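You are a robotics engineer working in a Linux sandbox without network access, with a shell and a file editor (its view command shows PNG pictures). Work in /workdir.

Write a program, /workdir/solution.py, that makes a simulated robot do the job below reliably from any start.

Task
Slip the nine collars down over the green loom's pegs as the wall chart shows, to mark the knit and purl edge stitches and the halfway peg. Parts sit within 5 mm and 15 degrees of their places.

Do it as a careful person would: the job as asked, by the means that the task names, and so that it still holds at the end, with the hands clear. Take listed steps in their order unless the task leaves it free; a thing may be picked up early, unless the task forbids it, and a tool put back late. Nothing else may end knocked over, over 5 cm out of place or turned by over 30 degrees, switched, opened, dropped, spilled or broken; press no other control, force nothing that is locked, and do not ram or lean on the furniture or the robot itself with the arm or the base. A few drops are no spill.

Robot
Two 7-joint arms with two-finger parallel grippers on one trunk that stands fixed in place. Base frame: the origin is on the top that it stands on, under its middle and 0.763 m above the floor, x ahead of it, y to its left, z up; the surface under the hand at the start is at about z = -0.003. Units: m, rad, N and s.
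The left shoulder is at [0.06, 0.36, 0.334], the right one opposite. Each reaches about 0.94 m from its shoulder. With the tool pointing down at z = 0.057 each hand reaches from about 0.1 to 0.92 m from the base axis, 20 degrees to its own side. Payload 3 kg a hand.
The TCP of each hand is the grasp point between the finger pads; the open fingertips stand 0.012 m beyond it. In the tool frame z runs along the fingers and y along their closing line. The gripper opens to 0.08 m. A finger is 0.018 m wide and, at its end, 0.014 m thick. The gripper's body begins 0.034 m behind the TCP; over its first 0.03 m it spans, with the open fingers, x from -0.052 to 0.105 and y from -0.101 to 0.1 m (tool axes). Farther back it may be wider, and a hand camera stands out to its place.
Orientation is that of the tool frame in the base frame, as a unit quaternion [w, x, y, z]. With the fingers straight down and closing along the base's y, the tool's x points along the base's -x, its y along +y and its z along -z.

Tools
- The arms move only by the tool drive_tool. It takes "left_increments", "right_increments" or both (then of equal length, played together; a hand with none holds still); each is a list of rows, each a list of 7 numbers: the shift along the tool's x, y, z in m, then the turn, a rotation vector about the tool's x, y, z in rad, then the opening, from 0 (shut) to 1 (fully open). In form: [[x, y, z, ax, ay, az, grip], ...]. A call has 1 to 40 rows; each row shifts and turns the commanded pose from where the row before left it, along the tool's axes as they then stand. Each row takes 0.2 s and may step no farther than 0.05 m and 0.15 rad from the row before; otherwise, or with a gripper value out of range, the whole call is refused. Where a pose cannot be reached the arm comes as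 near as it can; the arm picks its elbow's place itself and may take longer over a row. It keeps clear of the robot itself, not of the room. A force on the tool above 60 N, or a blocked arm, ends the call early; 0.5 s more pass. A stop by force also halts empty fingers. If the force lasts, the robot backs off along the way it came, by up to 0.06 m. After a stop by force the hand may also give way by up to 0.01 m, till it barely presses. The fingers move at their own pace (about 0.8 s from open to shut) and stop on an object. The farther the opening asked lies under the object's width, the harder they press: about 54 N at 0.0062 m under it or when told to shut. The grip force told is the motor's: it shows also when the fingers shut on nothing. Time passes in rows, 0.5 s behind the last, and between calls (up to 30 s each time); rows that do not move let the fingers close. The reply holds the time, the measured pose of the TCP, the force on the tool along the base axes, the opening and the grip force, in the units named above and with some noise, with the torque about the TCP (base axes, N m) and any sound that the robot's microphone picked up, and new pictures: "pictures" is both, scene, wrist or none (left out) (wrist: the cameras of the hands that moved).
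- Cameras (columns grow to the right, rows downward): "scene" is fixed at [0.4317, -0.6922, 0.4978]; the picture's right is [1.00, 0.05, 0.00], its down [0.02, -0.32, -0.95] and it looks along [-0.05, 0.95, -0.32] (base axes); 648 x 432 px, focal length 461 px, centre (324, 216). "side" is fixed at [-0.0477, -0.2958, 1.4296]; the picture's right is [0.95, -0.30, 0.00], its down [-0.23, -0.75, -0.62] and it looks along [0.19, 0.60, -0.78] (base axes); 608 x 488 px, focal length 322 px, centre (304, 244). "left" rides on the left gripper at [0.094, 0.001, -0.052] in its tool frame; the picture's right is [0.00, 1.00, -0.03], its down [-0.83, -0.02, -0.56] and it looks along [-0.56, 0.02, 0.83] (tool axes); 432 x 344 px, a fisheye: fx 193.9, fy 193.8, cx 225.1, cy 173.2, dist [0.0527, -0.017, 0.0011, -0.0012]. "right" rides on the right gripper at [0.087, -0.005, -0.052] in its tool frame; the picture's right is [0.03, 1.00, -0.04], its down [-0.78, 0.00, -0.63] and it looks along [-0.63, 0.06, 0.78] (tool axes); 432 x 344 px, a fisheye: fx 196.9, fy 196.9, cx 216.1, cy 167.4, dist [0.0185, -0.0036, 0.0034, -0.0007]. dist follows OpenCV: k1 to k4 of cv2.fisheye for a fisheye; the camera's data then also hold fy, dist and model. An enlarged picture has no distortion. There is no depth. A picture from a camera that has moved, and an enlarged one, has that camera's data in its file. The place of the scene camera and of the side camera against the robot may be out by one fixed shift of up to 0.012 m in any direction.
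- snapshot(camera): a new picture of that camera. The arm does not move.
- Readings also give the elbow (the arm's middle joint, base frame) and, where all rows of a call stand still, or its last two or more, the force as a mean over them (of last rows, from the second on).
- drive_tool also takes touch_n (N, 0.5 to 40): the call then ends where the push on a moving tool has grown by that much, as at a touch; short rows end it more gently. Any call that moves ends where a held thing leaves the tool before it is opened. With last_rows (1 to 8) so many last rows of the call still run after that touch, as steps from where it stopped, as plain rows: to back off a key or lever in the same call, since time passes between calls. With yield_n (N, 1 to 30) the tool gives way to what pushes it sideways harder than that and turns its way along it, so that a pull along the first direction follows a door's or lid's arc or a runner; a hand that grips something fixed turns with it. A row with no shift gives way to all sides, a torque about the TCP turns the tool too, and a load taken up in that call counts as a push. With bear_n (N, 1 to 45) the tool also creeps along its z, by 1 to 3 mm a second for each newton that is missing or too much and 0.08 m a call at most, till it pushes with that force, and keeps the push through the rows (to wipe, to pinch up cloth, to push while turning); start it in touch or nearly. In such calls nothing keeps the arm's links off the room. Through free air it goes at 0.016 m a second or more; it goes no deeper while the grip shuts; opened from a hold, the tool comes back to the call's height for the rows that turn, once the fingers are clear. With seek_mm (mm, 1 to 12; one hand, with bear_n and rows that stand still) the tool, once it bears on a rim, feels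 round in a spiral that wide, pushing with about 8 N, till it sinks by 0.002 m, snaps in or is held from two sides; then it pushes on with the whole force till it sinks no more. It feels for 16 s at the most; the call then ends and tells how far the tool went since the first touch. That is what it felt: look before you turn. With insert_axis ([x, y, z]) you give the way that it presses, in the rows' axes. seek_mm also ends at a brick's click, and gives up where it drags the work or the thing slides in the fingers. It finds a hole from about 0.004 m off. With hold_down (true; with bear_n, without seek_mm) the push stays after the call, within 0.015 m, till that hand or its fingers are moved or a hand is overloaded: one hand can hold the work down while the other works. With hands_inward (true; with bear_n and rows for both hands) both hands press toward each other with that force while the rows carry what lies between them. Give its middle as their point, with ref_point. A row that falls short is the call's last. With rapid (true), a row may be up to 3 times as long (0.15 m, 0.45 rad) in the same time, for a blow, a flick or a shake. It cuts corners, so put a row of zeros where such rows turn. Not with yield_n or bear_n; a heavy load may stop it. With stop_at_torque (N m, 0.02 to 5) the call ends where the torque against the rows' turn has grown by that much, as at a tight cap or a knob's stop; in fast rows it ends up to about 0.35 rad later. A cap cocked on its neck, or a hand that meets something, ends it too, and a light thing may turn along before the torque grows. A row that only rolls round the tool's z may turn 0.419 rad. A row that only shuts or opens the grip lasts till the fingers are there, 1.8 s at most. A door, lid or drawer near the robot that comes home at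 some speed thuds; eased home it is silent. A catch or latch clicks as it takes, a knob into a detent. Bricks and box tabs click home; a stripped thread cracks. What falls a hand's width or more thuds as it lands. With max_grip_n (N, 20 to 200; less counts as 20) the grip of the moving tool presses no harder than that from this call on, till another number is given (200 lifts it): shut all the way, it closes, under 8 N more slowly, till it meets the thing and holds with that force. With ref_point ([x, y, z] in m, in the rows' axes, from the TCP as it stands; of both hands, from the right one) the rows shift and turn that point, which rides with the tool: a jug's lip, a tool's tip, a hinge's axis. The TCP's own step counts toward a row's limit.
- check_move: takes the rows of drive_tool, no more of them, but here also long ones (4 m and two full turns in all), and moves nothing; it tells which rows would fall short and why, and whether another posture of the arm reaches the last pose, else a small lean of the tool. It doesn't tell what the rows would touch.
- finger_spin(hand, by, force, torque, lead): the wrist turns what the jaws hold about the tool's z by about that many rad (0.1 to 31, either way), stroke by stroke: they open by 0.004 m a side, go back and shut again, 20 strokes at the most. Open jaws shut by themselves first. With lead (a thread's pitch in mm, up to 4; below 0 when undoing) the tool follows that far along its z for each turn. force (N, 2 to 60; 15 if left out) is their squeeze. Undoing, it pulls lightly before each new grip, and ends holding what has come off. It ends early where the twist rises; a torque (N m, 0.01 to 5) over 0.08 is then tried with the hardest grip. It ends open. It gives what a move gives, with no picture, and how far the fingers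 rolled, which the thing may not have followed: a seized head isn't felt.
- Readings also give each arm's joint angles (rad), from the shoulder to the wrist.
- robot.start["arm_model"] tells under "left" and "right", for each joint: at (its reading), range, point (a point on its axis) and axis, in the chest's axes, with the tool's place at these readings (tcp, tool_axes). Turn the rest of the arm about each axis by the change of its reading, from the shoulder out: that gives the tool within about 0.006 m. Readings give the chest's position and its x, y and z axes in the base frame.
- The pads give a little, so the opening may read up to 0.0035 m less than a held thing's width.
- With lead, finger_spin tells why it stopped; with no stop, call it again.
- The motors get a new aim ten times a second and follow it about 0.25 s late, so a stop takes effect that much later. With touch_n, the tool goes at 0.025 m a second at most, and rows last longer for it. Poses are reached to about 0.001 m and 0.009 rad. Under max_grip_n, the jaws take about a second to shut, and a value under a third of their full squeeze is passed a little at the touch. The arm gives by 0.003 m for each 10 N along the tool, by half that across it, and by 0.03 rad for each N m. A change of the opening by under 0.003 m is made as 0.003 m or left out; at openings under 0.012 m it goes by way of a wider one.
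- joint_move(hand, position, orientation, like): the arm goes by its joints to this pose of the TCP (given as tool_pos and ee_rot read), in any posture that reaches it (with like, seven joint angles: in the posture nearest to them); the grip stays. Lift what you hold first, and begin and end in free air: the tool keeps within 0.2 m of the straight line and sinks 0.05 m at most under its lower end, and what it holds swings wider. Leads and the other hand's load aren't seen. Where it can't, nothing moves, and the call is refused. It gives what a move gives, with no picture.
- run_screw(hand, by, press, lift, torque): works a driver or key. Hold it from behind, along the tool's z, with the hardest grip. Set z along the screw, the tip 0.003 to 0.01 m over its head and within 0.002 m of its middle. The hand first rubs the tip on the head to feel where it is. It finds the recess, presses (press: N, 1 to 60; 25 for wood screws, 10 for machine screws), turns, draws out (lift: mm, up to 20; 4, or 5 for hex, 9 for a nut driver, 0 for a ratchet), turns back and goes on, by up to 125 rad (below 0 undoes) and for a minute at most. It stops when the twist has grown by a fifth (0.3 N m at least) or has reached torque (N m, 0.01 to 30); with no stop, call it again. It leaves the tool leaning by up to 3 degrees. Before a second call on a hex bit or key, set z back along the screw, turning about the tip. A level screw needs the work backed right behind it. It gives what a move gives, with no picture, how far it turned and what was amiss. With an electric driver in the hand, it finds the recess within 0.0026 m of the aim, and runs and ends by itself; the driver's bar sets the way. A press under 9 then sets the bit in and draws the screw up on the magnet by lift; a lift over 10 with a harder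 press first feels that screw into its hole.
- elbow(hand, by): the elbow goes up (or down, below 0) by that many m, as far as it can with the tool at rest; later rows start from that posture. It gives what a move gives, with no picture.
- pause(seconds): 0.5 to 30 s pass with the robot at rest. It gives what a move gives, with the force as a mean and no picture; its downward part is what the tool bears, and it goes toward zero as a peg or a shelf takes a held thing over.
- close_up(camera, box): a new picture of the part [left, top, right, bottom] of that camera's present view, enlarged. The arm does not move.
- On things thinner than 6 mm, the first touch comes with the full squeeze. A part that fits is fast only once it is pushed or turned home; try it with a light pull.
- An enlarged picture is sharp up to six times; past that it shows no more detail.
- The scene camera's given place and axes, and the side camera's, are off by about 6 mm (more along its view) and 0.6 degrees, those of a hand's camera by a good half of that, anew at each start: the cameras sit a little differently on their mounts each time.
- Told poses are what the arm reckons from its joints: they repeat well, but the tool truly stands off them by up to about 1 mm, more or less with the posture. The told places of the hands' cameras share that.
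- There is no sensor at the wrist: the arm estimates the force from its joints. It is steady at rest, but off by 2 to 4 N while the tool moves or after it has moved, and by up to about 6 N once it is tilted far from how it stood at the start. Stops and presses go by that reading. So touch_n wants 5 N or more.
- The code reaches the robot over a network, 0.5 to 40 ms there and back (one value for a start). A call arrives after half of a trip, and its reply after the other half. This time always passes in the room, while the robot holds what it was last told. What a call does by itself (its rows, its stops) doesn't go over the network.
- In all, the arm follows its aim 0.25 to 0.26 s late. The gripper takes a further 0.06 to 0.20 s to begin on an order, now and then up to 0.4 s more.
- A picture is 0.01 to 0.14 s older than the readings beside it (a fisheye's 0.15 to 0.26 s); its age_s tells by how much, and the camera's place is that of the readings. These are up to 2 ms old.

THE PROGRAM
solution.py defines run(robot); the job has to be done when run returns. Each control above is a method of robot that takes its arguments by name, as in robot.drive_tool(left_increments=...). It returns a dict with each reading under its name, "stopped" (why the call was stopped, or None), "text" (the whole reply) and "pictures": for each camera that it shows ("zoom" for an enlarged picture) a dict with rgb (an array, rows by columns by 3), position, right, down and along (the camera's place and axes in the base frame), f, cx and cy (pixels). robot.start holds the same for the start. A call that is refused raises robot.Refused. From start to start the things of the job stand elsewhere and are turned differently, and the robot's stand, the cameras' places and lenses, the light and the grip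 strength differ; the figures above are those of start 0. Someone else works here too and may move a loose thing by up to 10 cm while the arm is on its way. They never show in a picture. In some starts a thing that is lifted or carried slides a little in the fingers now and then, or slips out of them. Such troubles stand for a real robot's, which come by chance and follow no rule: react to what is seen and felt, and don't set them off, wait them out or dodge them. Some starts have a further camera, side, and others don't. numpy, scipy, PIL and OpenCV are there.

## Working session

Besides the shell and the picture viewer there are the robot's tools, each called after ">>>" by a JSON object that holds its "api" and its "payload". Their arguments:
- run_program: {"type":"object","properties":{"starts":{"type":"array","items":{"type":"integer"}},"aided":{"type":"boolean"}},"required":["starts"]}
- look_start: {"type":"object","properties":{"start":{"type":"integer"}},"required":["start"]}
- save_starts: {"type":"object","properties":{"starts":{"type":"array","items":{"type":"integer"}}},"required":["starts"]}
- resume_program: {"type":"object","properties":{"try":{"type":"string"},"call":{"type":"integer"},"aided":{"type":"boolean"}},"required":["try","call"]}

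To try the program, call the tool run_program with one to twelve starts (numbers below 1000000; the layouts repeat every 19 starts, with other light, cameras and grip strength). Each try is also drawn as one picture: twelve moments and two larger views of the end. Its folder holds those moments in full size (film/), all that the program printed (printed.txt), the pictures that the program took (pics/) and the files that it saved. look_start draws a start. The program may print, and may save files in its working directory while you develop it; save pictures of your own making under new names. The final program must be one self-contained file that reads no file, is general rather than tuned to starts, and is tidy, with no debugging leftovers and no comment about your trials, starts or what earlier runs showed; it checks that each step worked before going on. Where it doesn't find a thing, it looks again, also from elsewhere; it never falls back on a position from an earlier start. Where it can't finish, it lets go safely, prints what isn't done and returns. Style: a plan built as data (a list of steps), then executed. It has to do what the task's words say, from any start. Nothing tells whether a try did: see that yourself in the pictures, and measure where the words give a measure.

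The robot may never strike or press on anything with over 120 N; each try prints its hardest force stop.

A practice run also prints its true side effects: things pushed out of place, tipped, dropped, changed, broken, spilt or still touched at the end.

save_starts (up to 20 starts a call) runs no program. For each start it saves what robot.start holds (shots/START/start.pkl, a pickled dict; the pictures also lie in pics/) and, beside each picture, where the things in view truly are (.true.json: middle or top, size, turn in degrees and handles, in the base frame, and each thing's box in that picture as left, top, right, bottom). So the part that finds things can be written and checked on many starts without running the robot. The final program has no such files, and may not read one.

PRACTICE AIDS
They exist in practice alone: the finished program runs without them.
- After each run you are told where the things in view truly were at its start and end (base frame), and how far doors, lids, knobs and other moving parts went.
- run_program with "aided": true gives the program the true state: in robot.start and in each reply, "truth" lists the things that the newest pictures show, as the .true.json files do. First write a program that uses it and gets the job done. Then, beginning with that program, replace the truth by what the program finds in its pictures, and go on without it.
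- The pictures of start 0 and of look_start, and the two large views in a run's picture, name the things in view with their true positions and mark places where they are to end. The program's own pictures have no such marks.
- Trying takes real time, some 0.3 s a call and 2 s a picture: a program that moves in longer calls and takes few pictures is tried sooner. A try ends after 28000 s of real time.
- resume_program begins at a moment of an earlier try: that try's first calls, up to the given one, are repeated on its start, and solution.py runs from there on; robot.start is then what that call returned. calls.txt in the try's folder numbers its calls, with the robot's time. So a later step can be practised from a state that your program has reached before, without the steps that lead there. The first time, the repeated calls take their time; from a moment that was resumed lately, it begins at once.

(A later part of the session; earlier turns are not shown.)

```bash
cd /workdir && python3 dev/show.py runs/016_start14 | cut -c1-170
```

```text
0 survey []
1 park ['left']
3 park ['right']
4 pegs missing [] [ 2.17  4.41 -1.05] 
5 pegs missing [0] [ 0.23  1.38 -1.03] 
7 found w0.91 p0.86 o0.87 p0.88 p0.84 w0.75
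8 found w0.95 p0.80 o0.90 w0.80 p0.71 p0.85 w0.79L
13 park ['left']
14 close p[282.4 220.1  12.8] t2 m0.79 [ 0.38  1.89 -1.33]
16 pegs missing [132, 0] [ 0.25  0.76 -0.03] --------
25 pick merit 4.0
27   lower [ 0.12  0.23 -0.4 ] (0.0153, 0.1, 74.8) 1.2 0.0
28   grip 9.6 (0.0094, 3.3)
29   sure_hold [-0.25 -0.21 -0.14] 0.0 0.92
30 slip_on [1]
31   sure_hold [-0.08 -0.2  -0.04] 0.0 0.97
32   drift [-0.08  0.09 -0.06] 0.72
33   drift [-0.09  0.49 -0.1 ] 0.97
34   lower [-0.37  0.36  0.13] (0.0104, 10.8, 84.5) 1.76 0.0
35   down_hold [-0.25 -0.21 -0.14] 0.0 0.78
37 pegs missing [0] [-0.04 -0.09 -0.21] p-------
51 close w[230.9  87.6   2.3] t7 m0.67 [ 0.89  1.1  -0.95]
53 pick merit 4.0
55   lower [ 0.29 -0.16  0.68] (0.0153, 0.0, 103.2) 1.21 0.0
56   grip 9.6 (0.0092, 2.9)
57   sure_hold [ 0.17 -0.19  0.12] 0.0 0.84
58 slip_on [2]
59   sure_hold [ 0.   -0.2   0.02] 0.0 0.96
60   drift [-0.    0.5  -0.04] 0.7
61   drift [-0.    0.3  -0.03] 0.94
62   lower [-0.51  0.5   0.16] (0.01, 8.2, 113.2) 1.81 0.0
63   down_hold [ 0.17 -0.49  0.15] 0.0 0.61
65 pegs missing [132, 0] [-0.1   0.15 -0.04] pw------
77 close p[231.7 163.8   2.2] t3 m0.72 [ 1.01  1.67 -0.05]
79 pick FAILED the collar has moved between the fingers
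81   lower [ 0.04 -0.47  0.77] (0.015, 0.0, 133.5) 0.4 0.0
82   grip 9.6 (0.0101, 0.1)
83   sure_hold [ 1.18 -0.13  0.76] 0.6 0.55
84 set_down [0.0, 'right']
85   lower [-0.19 -0.53  0.01] (0.0094, 0.0, 142.6) 0.28 0.0
87 survey []
89 park ['right']
90 pegs missing [] [1.69 4.65 0.51] 
91 pegs missing [0] [0.29 2.24 0.32] 
93 found p0.87L o0.88 w0.93 w0.91 p0.80 p0.58L w0.58L w0.38 w0.41 w0.52
94 found p0.81L w0.95 p0.84 p0.71 o0.87 w0.43 w0.55 w0.35L w0.42L
95 found w0.86L p0.86 o0.87 w0.79 p0.82 w0.79 p0.61 w0.42L w0.41L
96 found p0.94 o0.86 w0.45 p0.66 w0.42L w0.42L
100 park ['left']
101 close p[231.1 163.7   2.6] t4 m0.81 [0.12 1.64 0.04]
103 pegs missing [0] [-0.08  0.65  0.18] pw------
112 pick FAILED the collar has moved between the fingers
114   lower [-0.28 -0.11 -0.59] (0.0153, 0.0, 227.3) 2.25 0.0
115   grip 9.6 (0.0103, 0.0)
116   sure_hold [ 4.23 -0.06  2.68] 0.2 0.44
117 set_down [0.0, 'right']
118   lower [-0.43 -0.36 -0.41] (0.0103, 0.1, 235.8) 2.33 0.0
120 survey []
122 park ['right']
123 pegs missing [64] [ 1.21  1.5  -0.74] 
124 pegs missing [0] [-0.98 -0.3   0.46] 
126 found w0.88 p0.84L o0.87 p0.84 w0.88 p0.39L w0.38
127 found o0.93 w0.96 p0.82L p0.68L p0.83 w0.57 p0.49L w0.37 w0.45 w0.46L
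128 found o0.87 w0.92 p0.64 w0.77 w0.81 p0.88 p0.51 w0.44L w0.38L w0.34L w0.33
129 found o0.91 p0.83 w0.88L p0.44 w0.67 w0.38 w0.44 w0.41L w0.40L w0.39
133 park ['left']
134 close p[214.3 179.2   2.6] t0 m0.76 [1.11 0.65 0.1 ]
136 pegs missing [0, 1] [0.73 0.04 0.24] -w------
145 pick merit 4.0
147   lower [-0.16  0.18 -0.37] (0.0153, 0.0, 323.1) 1.29 0.0
148   grip 9.6 (0.0092, 4.5)
149   sure_hold [ 0.42 -0.18  0.28] 0.0 0.99
150 slip_on [3]
151   sure_hold [0.42 0.12 0.26] 0.0 0.95
152   drift [-0.42 -0.02 -0.27] 0.7
153   drift [-0.    0.1  -0.01] 0.93
154   lower [-0.18 -0.02  0.04] (0.0092, 65.3, 333.9) 1.85 0.0
155   down_hold [ 0.42 -0.28  0.29] 0.1 0.73
157 pegs missing [0] [ 0.53  0.34 -0.3 ] -w------
166 pegs missing [132, 0] [-0.08  0.47  0.02] pwp-----
189 close w[224.5  13.4  -5.7] t9 m0.34 [ 2.06 -2.6  -8.22]
203 close w[249.3 233.2   2.2] t2 m0.69 [ 1.38  0.87 -1.2 ]
205 pick FAILED the collar has moved between the fingers
207   lower [-0.34 -0.35  0.01] (0.0152, 0.1, 366.9) 0.11 0.0
208   grip 9.6 (0.0073, 18.3)
209   sure_hold [-3.38 -0.39 -2.11] 0.2 0.5
210 set_down [0.0, 'right']
211   lower [-0.13  0.18 -0.11] (0.0101, 0.0, 376.2) 0.26 0.0
213 survey FAILED it is unclear which end of the loom bears the arrow
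215 park ['right']
216 pegs missing [69] [1.41 3.56 0.54] 
217 pegs missing [0, 4] [0.03 1.53 0.57] 
218 survey []
220 pegs missing [63] [3.21 5.19 0.12] 
221 pegs missing [0] [1.01 2.8  0.03] 
223 found p0.89 w0.83 w0.81 o0.78 w0.66L p0.42L p0.35L w0.33L
224 found o0.92 w0.96 p0.86 p0.84 w0.58 p0.60 p0.33 w0.44 w0.45 w0.44L w0.53L w0.33
225 found o0.93 w0.92 p0.86 w0.69 w0.38 w0.38L
226 found o0.92 p0.81 w0.67 w0.41L w0.35 w0.40L w0.37L w0.45L w0.41L
227 found w0.72 p0.34 p0.44
243 close w[296.7 120.4  13. ] t2 m0.70 [ 0.15 -0.32 -0.49]
245 pegs missing [137, 0] [-0.16 -0.07  0.02] pwp-----
254 pick merit 1.4
256   lower [-0.12  0.13  0.37] (0.0155, 0.0, 469.3) -1.09 0.0
257   grip 9.6 (0.0095, 3.1)
258   sure_hold [-0.23 -0.02 -0.19] 0.0 0.98
259 slip_on [4]
260   sure_hold [-0.24  0.07 -0.19] 0.0 0.67
261   drift [ 0.63 -0.13  0.51] 0.74
262   drift [0. 0. 0.] 0.91
263   lower [ 0.37 -0.12  0.42] (0.0104, 8.8, 478.4) -1.3 0.0
264   down_hold [-0.23 -0.02 -0.19] 0.0 0.66
266 pegs missing [137, 0] [-0.16  0.56  0.08] pw-w----
277 park ['left']
278 close p[270.6 124.8  13.4] t3 m0.64 [ 1.23 -0.04 -0.35]
280 pegs missing [0] [ 0.87 -0.39 -0.47] pwpw----
289 pick FAILED the collar has moved between the fingers
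291   lower [-0.64  0.49  1.24] (0.0152, 0.0, 519.0) 2.26 0.0
292   grip 9.6 (0.0153, 0.0)
293   sure_hold [3.81 0.21 2.39] 0.3 0.58
294 set_down [0.0, 'right']
295   lower [-0.24  0.22  0.52] (0.0101, 0.0, 528.5) 2.16 0.0
297 survey []
299 park ['right']
300 pegs missing [] [0.77 1.82 0.27] 
301 pegs missing [0] [-1.32  0.37  1.26] 
303 found w0.94 p0.88 o0.84 w0.77 w0.48 p0.44L p0.46L w0.43
304 found o0.91 p0.69 p0.91 w0.63 p0.72L w0.50 w0.43 w0.41L w0.33
305 found o0.90 p0.93 p0.66 w0.50 p0.59 w0.55L w0.39 w0.89 w0.60L w0.39L w0.34L w0.37
306 found p0.77 w0.69 w0.52 w0.47L w0.41 w0.50L w0.55L
309 park ['left']
310 close p[311.  177.2  14.2] t2 m0.71 [ 0.11  0.69 -0.39]
312 pegs missing [132, 0] [ 0.94 -0.28 -0.16] pwpw----
321 pick FAILED the collar has moved between the fingers
323   lower [-0.01 -0.01 -0.11] (0.0152, 0.1, 612.4) 0.98 0.0
324   grip 9.6 (0.0072, 16.6)
325   sure_hold [-2.96 -0.07 -1.87] 0.0 0.43
326 set_down [0.0, 'right']
327   lower [ 0.07  0.19 -0.04] (0.0101, 0.0, 622.2) 0.96 0.0
329 survey []
331 park ['right']
332 pegs missing [] [1.34 3.52 0.16] 
333 pegs missing [0] [ 0.29  1.06 -0.33] 
335 found o0.91 p0.90 w0.94 w0.66 p0.73L p0.62L w0.57L
336 found o0.87 p0.89 p0.68 w0.39 p0.62L w0.50L w0.52 p0.51L w0.41 w0.36
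337 found w0.93 o0.93 p0.79L p0.93 w0.82 w0.61 w0.67 w0.51L w0.53L w0.40 w0.36 w0.42
338 found o0.84 p0.67L w0.84 w0.38L w0.37L w0.33L
341 park ['left']
342 close p[311.1 177.8  13.6] t3 m0.73 [-0.19  1.35  0.14]
344 pegs missing [0] [-0.08  0.59  0.15] -wpw----
353 pick merit 1.3
355   lower [ 0.05 -0.13  0.08] (0.0151, 0.1, 704.9) 1.28 0.0
356   grip 9.6 (0.0104, 0.6)
357   sure_hold [-0.25  0.28 -0.18] -0.1 0.55
358 slip_on [134]
359   sure_hold [-0.68  0.26 -0.45] 0.0 0.64
360   drift [0.68 0.14 0.42] 0.62
361   drift [ 0.17 -0.39  0.14] 0.76
362   lower [-0.51  0.1   5.98] (0.0101, 6.0, 714.4) 1.27 -0.0
363 STOP right [0.39 0.18 0.03] (np.float64(1.2664750597175074), 0.0) [0.39 0.18 0.03] stopped in row 2 (right hand): the held thing left the tool; the commanded pose is 
364   down_hold [-1.52  0.21 -0.98] 0.0 0.64
366 pegs missing [134, 0] [-0.48 -1.5  -0.19] pw-wp---
384 close p[372.  200.3  12.6] t7 m0.57 [-0.26 -1.33 -2.58]
393 close w[249.2 233.9   2.3] t1 m0.73 [-0.47  0.73 -1.05]
395 pick merit 3.8
397   lower [-0.42 -0.65 -0.18] (0.0152, 0.1, 738.0) 2.61 0.0
398   grip 9.6 (0.0097, 5.9)
399   sure_hold [ 0.17 -0.19  0.12] 0.0 0.96
400 slip_on [135]
401   sure_hold [ 0.17 -0.39  0.14] 0.0 0.89
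402   drift [ 0.17 -0.59  0.16] 0.64
403   drift [-0.25 -0.01 -0.16] 0.74
404   lower [-0.59 -0.08  0.36] (0.0107, 11.1, 749.4) 1.77 0.0
405   down_hold [-0.08 -0.2  -0.04] 0.0 0.54
407 pegs missing [0, 1] [-1.25  0.31 -0.07] pw-wpw--
418 close p[370.6 200.7  12. ] t7 m0.56 [-1.45  0.47 -0.61]
420 pick merit 0.0
422   lower [-0.22  0.38 -0.1 ] (0.0156, 0.1, 765.2) 1.71 0.0
423   grip 9.6 (0.01, 6.6)
424   sure_hold [-0.93 -0.25 -0.57] 0.0 0.99
425 slip_on [136]
426   sure_hold [-0.93 -0.25 -0.57] 0.0 0.97
427   drift [-0.59 -0.93 -0.3 ] 0.62
428   drift [0.51 0.03 0.32] 0.71
429   lower [-0.08 -0.    0.29] (0.0101, 7.5, 774.3) 2.03 0.0
430   down_hold [-0.93 -0.35 -0.56] 0.0 0.72
432 pegs missing [136, 0] [ 1.09  0.69 -0.67] -wpwpwp-
448 close w[322.1 219.9  13.4] t3 m0.75 [-0.29  1.42 -0.52]
450 pick FAILED the collar does not show between the fingers
452   lower [ 0.2  -0.11  0.43] (0.0152, 0.1, 791.5) 2.1 0.0
453   grip 9.6 (0.0072, 17.1)
454   sure_hold [ 0.25 -0.18  0.18] 0.1 0.38
455 set_down [0.0, 'right']
456   lower [ 0.   -0.14  0.42] (0.0101, 0.2, 801.1) 2.01 0.0
458 survey []
460 park ['right']
461 pegs missing [] [1.96 3.59 0.52] 
462 pegs missing [0] [0.16 1.31 0.74] 
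464 found w0.90 o0.83 w0.49L w0.34L
465 found o0.92 p0.88 p0.63 w0.48 w0.54 w0.46 w0.42 w0.41 w0.41 w0.80
466 found o0.91 w0.89 p0.70 w0.69L w0.69L p0.66L w0.61L w0.56L w0.56L w0.45L w0.40L w0.36
467 found o0.84 p0.70L w0.35 w0.50L w0.41L w0.39
481 close w[225.1  11.7  -5.7] t15 m0.44 [-0.61 -3.57 -8.78]
494 close None None
506 park ['left']
507 close None None
518 close w[323.3 219.3  13.7] t2 m0.78 [0.52 1.27 0.08]
520 pegs missing [136, 0] [ 0.67  0.71 -0.28] -w-wpw--
529 pick FAILED the collar does not show between the fingers
531   lower [ 0.11  0.25 -0.23] (0.0152, 0.0, 904.0) 0.09 0.0
532   grip 9.6 (0.0133, 0.1)
533   sure_hold [ 0.26 -0.58  0.21] 0.0 0.38
534 set_down [0.0, 'right']
535   lower [ 0.13 -0.03 -0.01] (0.0094, 0.0, 913.6) 0.19 0.0
537 survey []
539 park ['right']
540 pegs missing [] [0.52 2.62 0.31] 
541 pegs missing [0] [-0.63  0.53  0.8 ] 
543 found o0.92 w0.91 p0.59 p0.56 p0.57L w0.52 w0.50 w0.41 w0.38 w0.35L
544 found p0.80 o0.86 w0.75L w0.44 w0.36 w0.37L w0.40L w0.36
545 found o0.94 w0.97 p0.87 w0.67 w0.68 w0.56L p0.55 p0.43 p0.35 w0.52
546 found w0.38
556 close None None
565 park ['left']
566 close None None
574 close None None
581 close w[322.2 220.3  13.3] t2 m0.67 [-0.57  0.64 -0.26]
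583 pegs missing [0] [-0.47  0.48  0.33] -wpwpwp-
592 pick FAILED the collar does not show between the fingers
594   lower [ 0.03 -0.2   0.23] (0.0153, 0.0, 1014.2) 1.75 0.0
595   grip 9.6 (0.0101, 0.2)
596   sure_hold [-1.52  0.21 -0.98] 0.2 0.41
597 set_down [0.0, 'right']
598   lower [ 0.39 -0.07  0.41] (0.0099, 0.0, 1023.8) 1.65 0.0
600 survey []
602 park ['right']
603 pegs missing [] [1.3  2.6  0.02] 
604 pegs missing [0] [-0.64  0.2   0.42] 
606 found o0.83 w0.79 w0.50L w0.45L w0.42 p0.43L
607 found o0.93 p0.89 p0.60 w0.50 w0.58 w0.47 w0.37L w0.42 w0.42 w0.34L w0.48L w0.35L
608 found w0.95 o0.89 p0.67L w0.66 w0.64L w0.58 p0.59 w0.34
609 found o0.85 p0.42 w0.39L w0.36L w0.36L w0.41L w0.38L
622 park ['left']
623 close None None
635 close None None
646 close None None
656 close None None
665 close None None
673 close w[322.7 219.1  13.6] t2 m0.79 [1.12 0.14 0.06]
675 pegs missing [0] [ 1.16  0.03 -0.07] -wpwpwp-
684 pick FAILED the collar has moved between the fingers
686   lower [-0.24  0.05 -0.9 ] (0.015, 0.0, 1135.8) 2.94 0.0
687   grip 9.6 (0.0075, 15.5)
688   sure_hold [-1.94 -0.31 -1.2 ] 0.5 0.79
689 set_down [0.0, 'right']
690   lower [0.21 0.09 0.59] (0.009, 0.0, 1144.7) 2.71 0.0
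```

```bash
cd /workdir && cat > solution.py <<'E'
import numpy as np
def run(robot):
    def g(o,n,dz=0.0):
        r=robot.drive_tool(right_increments=[[0,0,dz,0,0,0,o/80]]*n); return r
    def gap(r): return round(r['right_finger_gap']*1000,1)
    for a,b,n in [(15.1,9.6,3),(15.1,9.6,1),(17,9.6,3),(17,9.6,1),(16.5,11,3)]:
        print('from',a,'to',b,'rows',n)
        for k in range(9):
            r0=g(a,3); r0=robot.pause(seconds=1); t=r0['time_s']
            r=g(b,n); out=[gap(r0),round(r['time_s']-t,1),gap(r)]
            out+= [gap(robot.pause(seconds=0.5)) for _ in range(3)]
            out+= ['mv',gap(g(b,3,-.005)),gap(g(b,3,.005)),gap(robot.pause(seconds=0.5))]
            print(*out)
    print(r['text'])
E
```

```text
(no output)
```

>>> {"api": "run_program", "payload": {"starts": [14], "aided": true}}

```text
start 14: the program ran to its end; ended at 473 s after 405 calls; force stops 0; side effects: none; picture: runs/017_start14/film.png
truly, at the start (base frame, m): serpentine knitting loom middle [0.434, 0.25, 0.015], turned -103.0 degrees; knit peg collar middle [0.231, 0.163, 0.002], turned 83.0 degrees; purl peg collar middle [0.297, 0.121, 0.013], turned -53.0 degrees; knit peg collar middle [0.31, 0.177, 0.013], turned -31.0 degrees; purl peg collar middle [0.321, 0.219, 0.013], turned 22.0 degrees; knit peg collar middle [0.269, 0.125, 0.013], turned -136.0 degrees; purl peg collar middle [0.23, 0.087, 0.002], turned 8.0 degrees; knit peg collar middle [0.282, 0.219, 0.013], turned 171.0 degrees; purl peg collar middle [0.249, 0.233, 0.002], turned 128.0 degrees; halfway peg collar middle [0.276, 0.19, 0.013], turned -180.0 degrees; bead jar lid middle [0.695, -0.136, 0.088], turned -105.0 degrees; crochet hook middle [0.656, 0.066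, 0.003], turned -107.0 degrees; hook pot middle [0.75, 0.115, 0.048], turned -97.0 degrees; crochet hook middle [0.617, 0.079, 0.002], turned -99.0 degrees; notions dish middle [0.726, -0.009, 0.014], turned -129.0 degrees; bead jar middle [0.695, -0.136, 0.045], turned -105.0 degrees
truly, at the end (base frame, m): serpentine knitting loom middle [0.434, 0.25, 0.015], turned -103.0 degrees; knit peg collar middle [0.231, 0.163, 0.002], turned 83.0 degrees; purl peg collar middle [0.297, 0.121, 0.013], turned -53.0 degrees; knit peg collar middle [0.31, 0.177, 0.013], turned -31.0 degrees; purl peg collar middle [0.321, 0.219, 0.013], turned 22.0 degrees; knit peg collar middle [0.269, 0.125, 0.013], turned -136.0 degrees; purl peg collar middle [0.23, 0.087, 0.002], turned 8.0 degrees; knit peg collar middle [0.282, 0.219, 0.013], turned 171.0 degrees; purl peg collar middle [0.249, 0.233, 0.002], turned 128.0 degrees; halfway peg collar middle [0.276, 0.19, 0.013], turned -180.0 degrees; bead jar lid middle [0.695, -0.136, 0.088], turned -105.0 degrees; crochet hook middle [0.656, 0.066, 0.003], turned -107.0 degrees; hook pot middle [0.75, 0.115, 0.048], turned -97.0 degrees; crochet hook middle [0.617, 0.079, 0.002], turned -99.0 degrees; notions dish middle [0.726, -0.009, 0.014], turned -129.0 degrees; bead jar middle [0.695, -0.136, 0.045], turned -105.0 degrees
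 10.0 10.0 10.0
15.0 0.9 10.0 10.0 10.0 10.0 mv 10.0 10.0 10.0
15.0 1.0 10.0 10.0 10.0 10.0 mv 10.0 10.0 10.0
15.0 0.9 10.0 10.0 10.0 10.0 mv 10.0 10.0 10.0
15.0 0.9 10.0 10.0 10.0 10.0 mv 10.0 10.0 10.0
15.0 1.0 10.0 10.0 10.0 10.0 mv 10.0 10.0 10.0
15.0 0.9 10.0 10.0 10.0 10.0 mv 10.0 10.0 10.0
from 17 to 9.6 rows 3
17.0 1.3 10.0 10.0 10.0 10.0 mv 10.0 10.0 10.0
17.0 1.4 10.0 10.0 10.0 10.0 mv 10.0 10.0 10.0
17.0 1.3 10.0 10.0 10.0 10.0 mv 10.0 10.0 10.0
17.0 1.3 10.0 10.0 10.0 10.0 mv 10.0 10.0 10.0
17.0 1.4 10.0 10.0 10.0 10.0 mv 10.0 10.0 10.0
17.0 1.3 10.0 10.0 10.0 10.0 mv 10.0 10.0 10.0
17.0 1.3 10.0 10.0 10.0 10.0 mv 10.0 10.0 10.0
17.0 1.4 10.0 10.0 10.0 10.0 mv 10.0 10.0 10.0
17.0 1.3 10.0 10.0 10.0 10.0 mv 10.0 10.0 10.0
from 17 to 9.6 rows 1
17.0 0.9 10.0 10.0 10.0 10.0 mv 10.0 10.0 10.0
17.0 1.0 10.0 10.0 10.0 10.0 mv 10.0 10.0 10.0
17.0 1.3 10.0 10.0 10.0 10.0 mv 10.0 10.0 10.0
17.0 0.9 10.0 10.0 10.0 10.0 mv 10.0 10.0 10.0
17.0 0.9 10.0 10.0 10.0 10.0 mv 10.0 10.0 10.0
17.0 0.9 10.0 10.0 10.0 10.0 mv 10.0 10.0 10.0
17.0 1.0 10.0 10.0 10.0 10.0 mv 10.0 10.0 10.0
17.0 0.9 10.0 10.0 10.0 10.0 mv 10.0 10.0 10.0
17.0 0.9 10.0 10.0 10.0 10.0 mv 10.0 10.0 10.0
from 16.5 to 11 rows 3
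16.0 1.4 11.1 11.1 11.1 11.1 mv 11.1 11.1 11.1
16.0 1.3 11.1 11.1 11.1 11.1 mv 11.1 11.1 11.1
16.0 1.3 11.1 11.1 11.1 11.1 mv 11.1 11.1 11.1
16.0 1.4 11.1 11.1 11.1 11.1 mv 11.1 11.1 11.1
16.0 1.3 11.1 11.1 11.1 11.1 mv 11.1 11.1 11.1
16.0 1.4 11.1 11.1 11.1 11.1 mv 11.1 11.1 11.1
16.0 1.3 11.1 11.1 11.1 11.1 mv 11.1 11.1 11.1
16.0 1.3 11.1 11.1 11.1 11.1 mv 11.1 11.1 11.1
16.0 1.4 11.1 11.1 11.1 11.1 mv 11.1 11.1 11.1
time_s: 466.2
left_tool_pos: [0.4564, 0.4811, 0.345]
left_ee_rot: [-0.001, 0.0, 1.0, 0.0]
left_ft_force: [0.0, -0.3, -0.3]
left_mean force: [0.08, -0.37, -0.25]
left_wrist_torque: [0.08, 0.03, -0.02]
left_finger_gap: 0.08
left_gripper_force: 0.1
left_joint angles: [-0.297, -0.415, 0.0, 2.466, 0.0, 1.091, -0.297]
left_elbow: [0.0101, 0.3452, 0.6559]
right_tool_pos: [0.6265, 0.0417, 0.2687]
right_ee_rot: [0.0, 0.0, 1.0, 0.0]
right_ft_force: [-0.5, -0.7, 2.7]
right_mean force: [-0.5, -0.64, 2.67]
right_wrist_torque: [0.08, 0.04, -0.02]
right_finger_gap: 0.0111
right_gripper_force: 0.1
right_joint angles: [0.536, 0.508, 0.099, 1.52, -0.052, 1.117, 0.648]
right_elbow: [0.2502, -0.238, 0.5701]
right joints allow a turn about the tool's z of: [1.571, -4.538]
chest position: [-0.0002, -0.0, 0.3339]
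chest axes: [[1.0, 0.0, 0.0], [0.0, 1.0, 0.0], [0.0, 0.0, 1.0]]
```

```bash
cd /workdir && grep -n -E " (133\.5|366\.9|519\.0) s" runs/016_start14/calls.txt; awk '$2>=518 && $2<=530' runs/016_start14/calls.txt; awk '$2>=366 && $2<=372' runs/016_start14/calls.txt; awk '$2>=903 && $2<=910' runs/016_start14/calls.txt; cat > solution.py <<'E'
import numpy as np
def run(robot):
    def g(o,n,dz=0.0):
        r=robot.drive_tool(right_increments=[[0,0,dz,0,0,0,o/80]]*n)
        if r['stopped']: print(r['stopped'])
        return r
    def gap(r): return f"{r['right_finger_gap']*1000:.1f}/{r['right_gripper_force']:.0f}"
    for a,b,n in [(15.1,9.6,3),(15,10,3),(15,9,3),(15,9,1),(17,9,3),(15,8,3)]:
        print('from',a,'to',b,'rows',n)
        for k in range(5):
            r0=g(a,3); t=r0['time_s']
            r=g(b,n); out=[gap(r0),round(r['time_s']-t,1),gap(r)]
            out+= [gap(robot.pause(seconds=0.5)) for _ in range(3)]
            if k==0: robot.close_up(camera='right',box=[170,70,270,170])
            out+= ['mv',gap(g(b,1,-.0005)),gap(g(b,1,.0005)),gap(robot.pause(seconds=0.5))]
            print(*out)
E
```

```text
106:106 133.5 s pause
261:261 366.9 s pause
370:370 519.0 s pause
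370 519.0 s pause
371 521.0 s drive_tool
372 522.6 s drive_tool
373 523.8 s pause
374 523.8 s close_up
375 524.0 s check_move
376 525.0 s drive_tool
377 527.4 s drive_tool
378 528.5 s pause
379 529.8 s drive_tool
261 366.9 s pause
262 368.9 s drive_tool
263 370.3 s drive_tool
264 371.4 s pause
265 371.4 s close_up
266 371.6 s check_move
649 904.0 s pause
650 905.8 s drive_tool
651 907.5 s drive_tool
652 908.6 s pause
653 908.6 s close_up
654 908.8 s check_move
```

>>> {"api": "resume_program", "payload": {"try": "016_start14", "call": 106}}

```text
start 14: the program ran to its end; ended at 393 s after 246 calls; force stops 1, the hardest at 60 N; side effects: collar is still touched; picture: runs/018_start14/film.png
truly, at the start (base frame, m): serpentine knitting loom middle [0.434, 0.25, 0.015], turned -103.0 degrees; knit peg collar middle [0.231, 0.163, 0.002], turned 83.0 degrees; purl peg collar middle [0.297, 0.121, 0.013], turned -53.0 degrees; knit peg collar middle [0.31, 0.177, 0.013], turned -31.0 degrees; purl peg collar middle [0.321, 0.219, 0.013], turned 22.0 degrees; knit peg collar middle [0.269, 0.125, 0.013], turned -136.0 degrees; purl peg collar middle [0.23, 0.087, 0.002], turned 8.0 degrees; knit peg collar middle [0.282, 0.219, 0.013], turned 171.0 degrees; purl peg collar middle [0.249, 0.233, 0.002], turned 128.0 degrees; halfway peg collar middle [0.276, 0.19, 0.013], turned -180.0 degrees; bead jar lid middle [0.695, -0.136, 0.088], turned -105.0 degrees; crochet hook middle [0.656, 0.066, 0.003], turned -107.0 degrees; hook pot middle [0.75, 0.115, 0.048], turned -97.0 degrees; crochet hook middle [0.617, 0.079, 0.002], turned -99.0 degrees; notions dish middle [0.726, -0.009, 0.014], turned -129.0 degrees; bead jar middle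 [0.695, -0.136, 0.045], turned -105.0 degrees
truly, at the end (base frame, m): serpentine knitting loom middle [0.434, 0.25, 0.015], turned -103.0 degrees; knit peg collar middle [0.23, 0.163, 0.002], turned 90.0 degrees; purl peg collar middle [0.297, 0.121, 0.013], turned -53.0 degrees; knit peg collar middle [0.311, 0.177, 0.013], turned -31.0 degrees; purl peg collar middle [0.321, 0.219, 0.013], turned 22.0 degrees; knit peg collar middle [0.27, 0.125, 0.013], turned -136.0 degrees; purl peg collar middle [0.366, 0.185, 0.014], turned 40.0 degrees; knit peg collar middle [0.372, 0.2, 0.012], turned -155.0 degrees; purl peg collar middle [0.249, 0.233, 0.002], turned 128.0 degrees; halfway peg collar middle [0.277, 0.19, 0.013], turned -180.0 degrees; collar stand middle [0.291, 0.187, 0.009], turned -100.0 degrees; knitted swatch middle [0.279, -0.188, 0.003], its own corners [[0.2, -0.073, 0.003], [0.159, -0.254, 0.004], [0.352, -0.298, 0.003], [0.393, -0.116, 0.003]], 100% lying open; lamp remote middle [0.522, -0.095, 0.005], turned -167.0 degrees; crochet hook middle [0.617, 0.079, 0.002], turned -99.0 degrees; crochet hook middle [0.656, 0.066, 0.003], turned -107.0 degrees; loom hook middle [0.441, 0.601, 0.004], turned -18.0 degrees
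truly, parts that move: spot key slides from 0 (shut) to 1 (open) mm: -0 at the start, -0 to -0 on the way, -0 at the end; lamp key slides from 0 (shut) to 1 (open) mm: -0 at the start, -0 to -0 on the way, -0 at the end
15.3/0 1.4 9.2/3 9.2/3 9.2/2 9.2/3 mv 9.2/2 9.2/3 9.2/3
15.2/0 2.1 9.4/4 9.4/4 9.4/4 9.4/4 mv 9.4/3 9.4/4 9.4/4
15.3/0 1.4 9.4/3 9.4/2 9.4/2 9.4/2 mv 9.4/3 9.4/2 9.4/2
from 15 to 10 rows 3
15.3/0 6.0 10.3/0 10.3/0 10.3/0 10.3/0 mv 10.3/0 10.3/0 10.3/0
15.3/0 1.3 10.3/0 10.3/0 10.3/0 10.3/0 mv 10.3/0 10.3/0 10.3/0
15.3/0 1.5 10.3/0 10.3/0 10.3/0 10.3/0 mv 10.3/0 10.3/1 10.3/1
15.3/0 1.3 10.3/0 10.3/0 10.3/0 10.4/0 mv 10.4/0 10.4/0 10.4/0
15.3/0 1.3 10.4/0 10.4/0 10.4/0 10.4/0 mv 10.4/0 10.4/0 10.4/0
from 15 to 9 rows 3
stopped in row 3 (right hand): the held thing left the tool; the commanded pose is now the measured one
15.3/0 1.0 9.2/3 9.2/3 9.2/3 9.2/3 mv 9.2/3 9.2/3 9.2/3
15.2/0 1.4 8.8/4 8.8/4 8.8/4 8.8/4 mv 8.8/4 8.8/4 8.8/3
stopped in row 1 (right hand): the held thing left the tool; the commanded pose is now the measured one
15.0/0 0.9 7.0/18 10.0/0 9.4/2 9.4/2 mv 9.4/2 9.4/1 9.4/2
stopped in row 3 (right hand): the held thing left the tool; the commanded pose is now the measured one
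15.3/0 1.0 9.2/4 9.1/4 9.1/3 9.1/4 mv 9.1/4 9.1/4 9.1/4
stopped in row 2 (right hand): the force on the tool passed its limit at 60 N (the readings are from after the stop); the commanded pose is now the measured one
15.1/0 1.0 8.8/4 8.8/4 8.8/4 8.8/4 mv 8.8/4 8.8/4 8.8/4
from 15 to 9 rows 1
15.0/0 1.8 9.9/0 9.7/0 9.7/0 7.3/23 mv 8.8/4 8.8/3 8.8/3
15.0/0 1.8 9.9/0 9.7/0 9.0/1 9.2/2 mv 9.2/2 9.2/2 9.2/3
15.2/0 0.9 8.8/3 8.8/3 8.8/3 8.8/3 mv 8.8/3 8.8/3 8.8/3
15.0/0 1.6 9.7/1 9.5/0 5.9/67 8.8/3 mv 8.8/3 8.8/4 8.8/3
14.8/0 1.6 9.7/1 9.9/0 9.7/0 9.5/0 mv 8.7/1 9.0/2 9.0/3
from 17 to 9 rows 3
17.0/0 1.4 8.7/4 8.7/4 8.7/4 8.7/4 mv 8.7/4 8.7/4 8.7/4
16.6/0 1.8 9.1/39 9.1/3 9.0/2 9.0/3 mv 9.0/3 9.0/3 9.0/2
17.0/0 2.0 6.9/23 9.7/3 9.4/2 8.8/3 mv 8.8/3 8.8/3 8.8/3
16.9/0 2.0 6.8/22 9.7/2 9.4/2 9.4/2 mv 9.4/2 9.4/2 9.4/2
17.3/0 1.3 9.1/3 9.1/3 9.1/3 9.1/3 mv 9.1/3 9.1/3 9.1/3
from 15 to 8 rows 3
15.1/0 1.3 8.7/4 8.7/4 8.7/4 8.7/4 mv 8.7/4 8.7/4 8.7/4
14.7/0 1.3 8.2/6 8.2/6 8.2/5 8.2/6 mv 8.2/5 8.2/6 8.2/6
stopped in row 3 (right hand): the held thing left the tool; the commanded pose is now the measured one
stopped in row 1 (right hand): the held thing left the tool; the commanded pose is now the measured one
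15.2/0 1.6 9.0/2 9.0/2 8.8/1 8.8/4 mv 6.1/32 8.6/0 8.7/0
14.8/0 1.3 8.5/5 8.5/5 8.5/6 8.5/5 mv 8.5/6 8.3/6 8.3/6
stopped in row 3 (right hand): the held thing left the tool; the commanded pose is now the measured one
15.3/0 1.1 6.5/22 9.2/2 6.4/32 6.1/34 mv 8.7/0 8.6/5 8.6/4
```

```bash
cd /workdir && head -8 runs/018_start14/printed.txt; head -12 runs/017_start14/printed.txt; for r in 4 9 10; do echo == $r; python3 dev/show.py runs/016_start$r | grep -E "grip|lower|hold|STOP|FAILED" | awk '{ $1=""; printf "%s |", $0; if ($0 ~ /down_hold|FAILED/) print "" }' | sed -E 's/\[[^]]*\]//g; s/sure_hold//g; s/np.float64//g' | cut -c1-230; done; ls runs/018_start14/pics/*zoom.png
```

```text
from 15.1 to 9.6 rows 3
15.0/0 2.2 10.3/1 9.5/2 9.5/2 9.5/2 mv 9.5/2 9.5/2 9.5/2
15.5/0 1.4 9.4/2 9.4/3 9.4/2 9.4/2 mv 9.4/2 9.4/3 9.4/2
15.3/0 1.4 9.2/3 9.2/3 9.2/2 9.2/3 mv 9.2/2 9.2/3 9.2/3
15.2/0 2.1 9.4/4 9.4/4 9.4/4 9.4/4 mv 9.4/3 9.4/4 9.4/4
15.3/0 1.4 9.4/3 9.4/2 9.4/2 9.4/2 mv 9.4/3 9.4/2 9.4/2
from 15 to 10 rows 3
15.3/0 6.0 10.3/0 10.3/0 10.3/0 10.3/0 mv 10.3/0 10.3/0 10.3/0
from 15.1 to 9.6 rows 3
15.5 1.3 9.0 9.0 9.0 9.0 mv 9.0 9.0 9.0
15.0 1.3 10.0 10.0 10.0 10.0 mv 10.0 10.0 10.0
15.0 1.5 10.0 10.0 10.0 10.0 mv 10.0 10.0 10.0
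15.0 1.4 10.0 10.0 10.0 10.0 mv 10.0 10.0 10.0
15.0 1.3 10.0 10.0 10.0 10.0 mv 10.0 10.0 10.0
15.0 1.4 10.0 10.0 10.0 10.0 mv 10.0 10.0 10.0
15.0 1.3 10.0 10.0 10.0 10.0 mv 10.0 10.0 10.0
15.0 1.3 10.0 10.0 10.0 10.0 mv 10.0 10.0 10.0
15.0 1.4 10.0 10.0 10.0 10.0 mv 10.0 10.0 10.0
from 15.1 to 9.6 rows 1
15.0 0.9 10.0 10.0 10.0 10.0 mv 10.0 10.0 10.0
== 4
 lower  (0.016, 0.0, 49.5) -1.2 0.0 | grip 10.9 (0.012, 12.8) |   0.0 0.95 |   0.0 0.92 | lower  (0.012, 13.2, 58.4) -1.13 0.0 | down_hold  0.0 0.75 |
 lower  (0.0168, 0.0, 74.5) -1.22 0.0 | grip 10.9 (0.0114, 1.5) |   0.0 0.9 |   0.1 0.78 | lower  (0.0116, 1.7, 83.5) -1.11 0.0 | down_hold  0.1 0.48 |
 lower  (0.0164, 0.0, 110.3) -3.54 0.0 | grip 10.9 (0.011, 1.6) | lower  (0.0108, 1.1, 122.3) -1.24 0.84 | lower  (0.0168, 0.0, 140.2) -1.24 0.0 | grip 10.9 (0.0112, 1.7) |   0.0 0.99 |   0.1 0.95 | lower  (0.0116, 3.1, 150.2) -1.
 lower  (0.0164, 0.1, 166.5) -1.08 0.0 | grip 10.9 (0.011, 39.1) |   0.0 0.92 |   0.0 0.82 | lower  (0.0108, 38.8, 175.7) -1.09 0.0 | down_hold  0.0 0.74 |
 lower  (0.0168, 0.0, 197.2) -3.01 0.0 | grip 10.9 (0.0112, 1.6) |   0.0 0.97 |   0.1 0.85 | lower  (0.0116, 2.2, 208.9) -1.75 0.0 | down_hold  0.0 0.42 |
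 lower  (0.0164, 0.0, 226.0) -1.29 0.0 | grip 10.9 (0.012, 6.3) |   0.0 0.93 |   0.0 0.92 | lower  (0.012, 5.6, 235.4) -1.08 0.0 | down_hold  0.1 0.73 |
 STOP left  ((-1.9552391057040328), 0.3)  the arm fell short ', "left hand out of reach, approached as far as the arm can: row 18 (row 18: the arm would meet the robot's body; short by 0.023 m and 0.0 rad)"] | lower  (0.016, 0.0, 
 lower  (0.0164, 0.1, 356.1) -3.18 0.0 | grip 11.0 (0.0112, 1.0) |   0.0 0.98 |   0.0 0.94 | lower  (0.0108, 38.9, 367.0) -3.56 0.0 | down_hold  0.0 0.62 |
 lower  (0.0168, 0.0, 397.6) -1.4 0.0 | grip 11.0 (0.0112, 1.0) |   0.0 0.99 |   0.1 0.88 | lower  (0.0116, 2.1, 408.1) -2.25 0.0 | down_hold  0.0 0.68 |
== 9
 lower  (0.0173, 0.1, 50.3) 2.34 0.0 | grip 11.3 (0.0123, 9.3) |   0.0 0.91 |   0.0 0.99 | lower  (0.0123, 9.1, 59.9) 2.26 0.0 | down_hold  0.1 0.88 |
 lower  (0.0163, 0.2, 80.2) 2.3 0.0 | grip 11.3 (0.0115, 0.4) |   0.0 0.98 |   0.0 0.88 | lower  (0.0117, 2.4, 90.2) 2.19 0.0 | down_hold  0.1 0.69 |
 lower  (0.0166, 0.1, 110.5) 2.05 0.0 | grip 11.3 (0.0102, 6.1) |   0.2 0.52 | slip_on FAILED the collar has moved between the fingers |
   0.6 0.56 | lower  (0.0111, 0.1, 123.0) 2.03 0.0 | lower  (0.0171, 0.1, 189.2) 1.23 0.0 | grip 11.3 (0.0115, 0.7) |   0.0 0.95 |   0.0 0.89 | lower  (0.0118, 1.6, 198.4) 1.47 0.0 | down_hold  0.0 0.62 |
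 pick FAILED the fingers met something beside the collar |
 lower  (0.0168, 0.1, 215.6) 1.18 0.0 | STOP right  ((1.181706184265864), 0.0)  stopped in row 3 (right hand): the force on the tool changed by as much as was asked; the '] | lower  (0.0168, 0.0, 267.1) 1.93 0.0 | grip 11.2 (0.011
 lower  (0.0166, 0.1, 296.3) 1.29 0.0 | grip 11.2 (0.0117, 1.6) |   0.0 0.95 |   0.1 0.95 | lower  (0.0124, 5.6, 306.8) 1.39 0.0 | down_hold  0.0 0.76 |
 lower  (0.0163, 0.0, 328.2) 2.32 0.0 | grip 11.2 (0.0114, 0.7) |   0.0 0.85 |   0.0 0.97 | lower  (0.0118, 2.2, 338.5) 1.67 0.0 | down_hold  0.1 0.68 |
 lower  (0.0168, 0.0, 356.7) 0.48 0.0 | grip 11.2 (0.0115, 2.0) |   0.0 0.98 |   0.1 0.91 | lower  (0.0126, 4.8, 368.7) 2.18 0.0 | down_hold  0.0 0.61 |
 lower  (0.0166, 0.0, 388.7) 0.22 0.0 | grip 11.2 (0.0114, 0.4) | lower  (0.0114, 0.1, 398.3) 0.44 0.84 | STOP right  ((1.2720486016840582), 0.3)  the arm fell short ', 'right hand out of reach, approached as far as the arm can: r
 pick FAILED the fingers met something beside the collar |
 lower  (0.0163, 0.0, 512.2) 1.29 0.0 | STOP right  ((1.2929920321190214), 0.0)  stopped in row 3 (right hand): the force on the tool changed by as much as was asked; the '] | pick FAILED the collar has moved between the fingers |
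 lower  (0.0163, 0.0, 569.0) 0.49 0.0 | grip 11.3 (0.0096, 5.6) |   0.6 0.71 | lower  (0.0117, 0.0, 578.6) 0.76 0.0 | survey FAILED the arm fell short |
 STOP right  ((2.019358823124779), 0.3)  the arm fell short ', 'right hand out of reach, approached as far as the arm can: row 4 (row 4: the arm would meet the other arm; short by 0.025 m and 0.087 rad)'] | pick FAILED the collar 
 lower  (0.0166, 0.1, 671.7) 1.29 0.0 | grip 11.3 (0.0115, 0.7) |   0.6 0.32 | lower  (0.0108, 0.0, 681.5) 1.41 0.0 | survey FAILED it is unclear which end of the loom bears the arrow |
 lower  (0.0168, 0.2, 772.7) 0.34 0.0 | grip 11.3 (0.0114, 1.5) |   0.1 0.94 |   0.0 0.99 | lower  (0.0122, 3.4, 783.1) 0.77 0.0 | down_hold  0.1 0.52 |
== 10
 lower  (0.017, 0.0, 48.5) 0.23 0.0 | grip 11.3 (0.0113, 1.5) |   0.0 0.94 |   0.1 0.93 | lower  (0.0118, 4.7, 59.1) -0.86 0.0 | down_hold  0.0 0.72 |
 lower  (0.0168, 0.0, 80.4) 0.01 0.0 | grip 11.3 (0.0115, 1.7) |   0.0 0.87 |   0.1 0.77 | lower  (0.012, 4.8, 91.9) -0.92 0.0 | down_hold  0.0 0.52 |
 lower  (0.017, 0.0, 110.0) -2.16 0.0 | grip 11.3 (0.0113, 2.9) |   0.0 0.92 |   0.0 0.93 | lower  (0.0124, 9.4, 119.3) -1.69 0.0 | down_hold  0.0 0.77 |
 lower  (0.0174, 0.1, 139.4) 0.35 0.0 | grip 11.3 (0.0115, 1.0) |   0.0 0.97 |   0.1 0.81 | lower  (0.012, 3.4, 150.1) -0.69 0.0 | down_hold  0.1 0.63 |
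 lower  (0.0168, 0.0, 166.1) -1.09 0.0 | grip 11.3 (0.0111, 1.5) |   0.0 0.94 |   0.0 0.94 | lower  (0.0118, 6.2, 174.9) -1.03 0.0 | down_hold  0.1 0.69 |
 lower  (0.0168, 0.0, 191.8) -1.74 0.0 | grip 11.3 (0.0115, 1.1) |   0.0 0.98 |   0.0 0.85 | lower  (0.0122, 4.2, 201.5) -1.61 0.0 | down_hold  0.0 0.53 |
 lower  (0.017, 0.0, 218.6) -0.8 0.0 | grip 11.3 (0.0115, 1.9) |   0.0 0.84 |   0.0 0.98 | lower  (0.0124, 7.9, 227.8) -0.79 0.0 | down_hold  0.0 0.63 |
 lower  (0.0172, 0.1, 245.6) -0.15 0.0 | grip 11.3 (0.0115, 1.5) |   0.0 0.89 |   0.0 0.95 | lower  (0.0122, 6.2, 255.1) -0.21 0.0 | down_hold  0.0 0.69 |
 lower  (0.017, 0.1, 280.1) -1.91 0.0 | grip 11.3 (0.0113, 1.1) |   0.0 0.98 |   0.1 0.85 | lower  (0.0118, 4.7, 290.5) -2.41 0.0 | down_hold  0.0 0.78 |
runs/018_start14/pics/135_zoom.png
runs/018_start14/pics/181_zoom.png
runs/018_start14/pics/225_zoom.png
runs/018_start14/pics/270_zoom.png
runs/018_start14/pics/313_zoom.png
runs/018_start14/pics/357_zoom.png
```

```bash
cd /workdir && cat > solution.py <<'E'
import numpy as np
def run(robot):
    def g(o,n,dz=0.0,**k):
        r=robot.drive_tool(right_increments=[[0,0,dz,0,0,0,o/80]]*n,**k)
        if r['stopped']: print(r['stopped'][30:60],end=' ')
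        return r
    def gap(r): return f"{r['right_finger_gap']*1000:.1f}/{r['right_gripper_force']:.0f}"
    for a,b,n in [(15,9.3,1),(12.5,9.3,1),(15,8.7,1),(15,9.8,1)]:
        print('from',a,'to',b,'rows',n)
        for k in range(8):
            r0=g(a,3,max_grip_n=20); t=r0['time_s']
            r=g(b,n,max_grip_n=20); out=[gap(r0),round(r['time_s']-t,1),gap(r)]
            out+= [gap(robot.pause(seconds=0.5)) for _ in range(3)]
            print(*out)
E
```

```text
(no output)
```

>>> {"api": "resume_program", "payload": {"try": "016_start14", "call": 106}}

```text
start 14: the program ran to its end; ended at 315 s after 160 calls; force stops 0; side effects: the hand isn't clear of collar; picture: runs/019_start14/film.png
truly, at the start (base frame, m): serpentine knitting loom middle [0.434, 0.25, 0.015], turned -103.0 degrees; knit peg collar middle [0.231, 0.163, 0.002], turned 83.0 degrees; purl peg collar middle [0.297, 0.121, 0.013], turned -53.0 degrees; knit peg collar middle [0.31, 0.177, 0.013], turned -31.0 degrees; purl peg collar middle [0.321, 0.219, 0.013], turned 22.0 degrees; knit peg collar middle [0.269, 0.125, 0.013], turned -136.0 degrees; purl peg collar middle [0.23, 0.087, 0.002], turned 8.0 degrees; knit peg collar middle [0.282, 0.219, 0.013], turned 171.0 degrees; purl peg collar middle [0.249, 0.233, 0.002], turned 128.0 degrees; halfway peg collar middle [0.276, 0.19, 0.013], turned -180.0 degrees; bead jar lid middle [0.695, -0.136, 0.088], turned -105.0 degrees; crochet hook middle [0.656, 0.066, 0.003], turned -107.0 degrees; hook pot middle [0.75, 0.115, 0.048], turned -97.0 degrees; crochet hook middle [0.617, 0.079, 0.002], turned -99.0 degrees; notions dish middle [0.726, -0.009, 0.014], turned -129.0 degrees; bead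 jar middle [0.695, -0.136, 0.045], turned -105.0 degrees
truly, at the end (base frame, m): serpentine knitting loom middle [0.434, 0.25, 0.015], turned -103.0 degrees; knit peg collar middle [0.231, 0.163, 0.002], turned 90.0 degrees; purl peg collar middle [0.297, 0.121, 0.013], turned -53.0 degrees; knit peg collar middle [0.311, 0.177, 0.013], turned -31.0 degrees; purl peg collar middle [0.321, 0.219, 0.013], turned 22.0 degrees; knit peg collar middle [0.27, 0.125, 0.013], turned -136.0 degrees; purl peg collar middle [0.366, 0.185, 0.014], turned 40.0 degrees; knit peg collar middle [0.372, 0.2, 0.012], turned -155.0 degrees; purl peg collar middle [0.249, 0.233, 0.002], turned 128.0 degrees; halfway peg collar middle [0.277, 0.19, 0.013], turned -180.0 degrees; collar stand middle [0.291, 0.187, 0.009], turned -100.0 degrees; knitted swatch middle [0.279, -0.188, 0.003], its own corners [[0.2, -0.073, 0.003], [0.159, -0.254, 0.004], [0.352, -0.298, 0.003], [0.393, -0.116, 0.003]], 100% lying open; lamp remote middle [0.522, -0.095, 0.005], turned -167.0 degrees; crochet hook middle [0.617, 0.079, 0.002], turned -99.0 degrees; crochet hook middle [0.656, 0.066, 0.003], turned -107.0 degrees; loom hook middle [0.441, 0.601, 0.004], turned -18.0 degrees
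from 15 to 9.3 rows 1
15.0/0 1.9 11.6/0 11.6/0 11.6/0 11.7/0
14.7/0 1.6 11.7/0 11.7/0 11.7/0 11.7/0
14.7/0 1.6 11.7/0 11.7/0 11.3/0 11.3/0
15.3/0 0.9 9.1/4 9.1/3 9.1/4 9.1/3
15.1/0 0.9 9.4/2 9.4/2 9.4/2 9.4/3
15.3/0 0.9 9.1/3 9.2/3 9.2/2 9.2/3
15.2/0 1.5 12.2/0 12.2/0 12.2/0 12.2/0
15.2/0 1.5 12.2/0 12.2/0 15.2/0 9.5/2
from 12.5 to 9.3 rows 1
12.6/0 1.3 9.4/2 9.4/2 9.4/2 9.4/2
12.3/0 1.2 9.2/3 9.2/3 9.2/2 9.2/2
12.2/0 1.2 12.2/0 15.2/0 15.2/0 12.2/0
12.2/0 1.2 11.8/0 10.0/0 9.0/0 9.5/4
12.5/0 1.2 9.4/2 9.4/2 9.4/2 9.4/2
12.3/0 1.3 9.1/3 9.1/3 9.1/2 9.1/2
12.1/0 1.8 12.2/0 12.2/0 12.2/0 10.4/0
13.4/0 0.9 10.5/0 10.5/0 10.5/0 10.5/0
from 15 to 8.7 rows 1
 the held thing left the tool; 15.5/0 1.1 7.0/19 15.0/0 15.0/0 15.0/0
15.0/0 1.4 12.0/0 9.4/3 9.2/2 9.2/3
15.2/0 0.9 8.8/3 8.8/3 8.8/4 8.8/3
15.0/0 1.6 12.0/0 12.0/0 7.0/18 8.8/5
14.8/0 0.9 11.8/0 11.4/0 14.4/0 14.4/0
14.8/0 1.1 11.8/0 11.8/0 11.8/0 11.8/0
14.8/0 1.6 11.8/0 9.0/4 9.0/3 9.0/3
15.0/0 1.0 9.4/3 9.4/4 9.4/3 9.4/4
from 15 to 9.8 rows 1
15.2/0 1.6 12.2/0 12.2/0 15.2/0 15.2/0
15.2/0 1.5 12.2/0 10.4/0 10.4/0 10.4/0
15.3/0 1.0 9.7/1 10.1/3 10.1/4 10.1/3
15.1/0 1.5 12.1/0 12.1/0 12.1/0 10.3/0
15.3/0 1.6 12.3/0 10.5/0 10.5/0 10.5/0
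15.5/0 1.6 12.5/0 12.5/0 12.5/0 10.1/2
15.0/0 1.5 10.3/0 10.3/1 10.3/0 10.3/1
15.3/0 1.5 10.4/0 10.4/0 10.4/0 10.4/0
```

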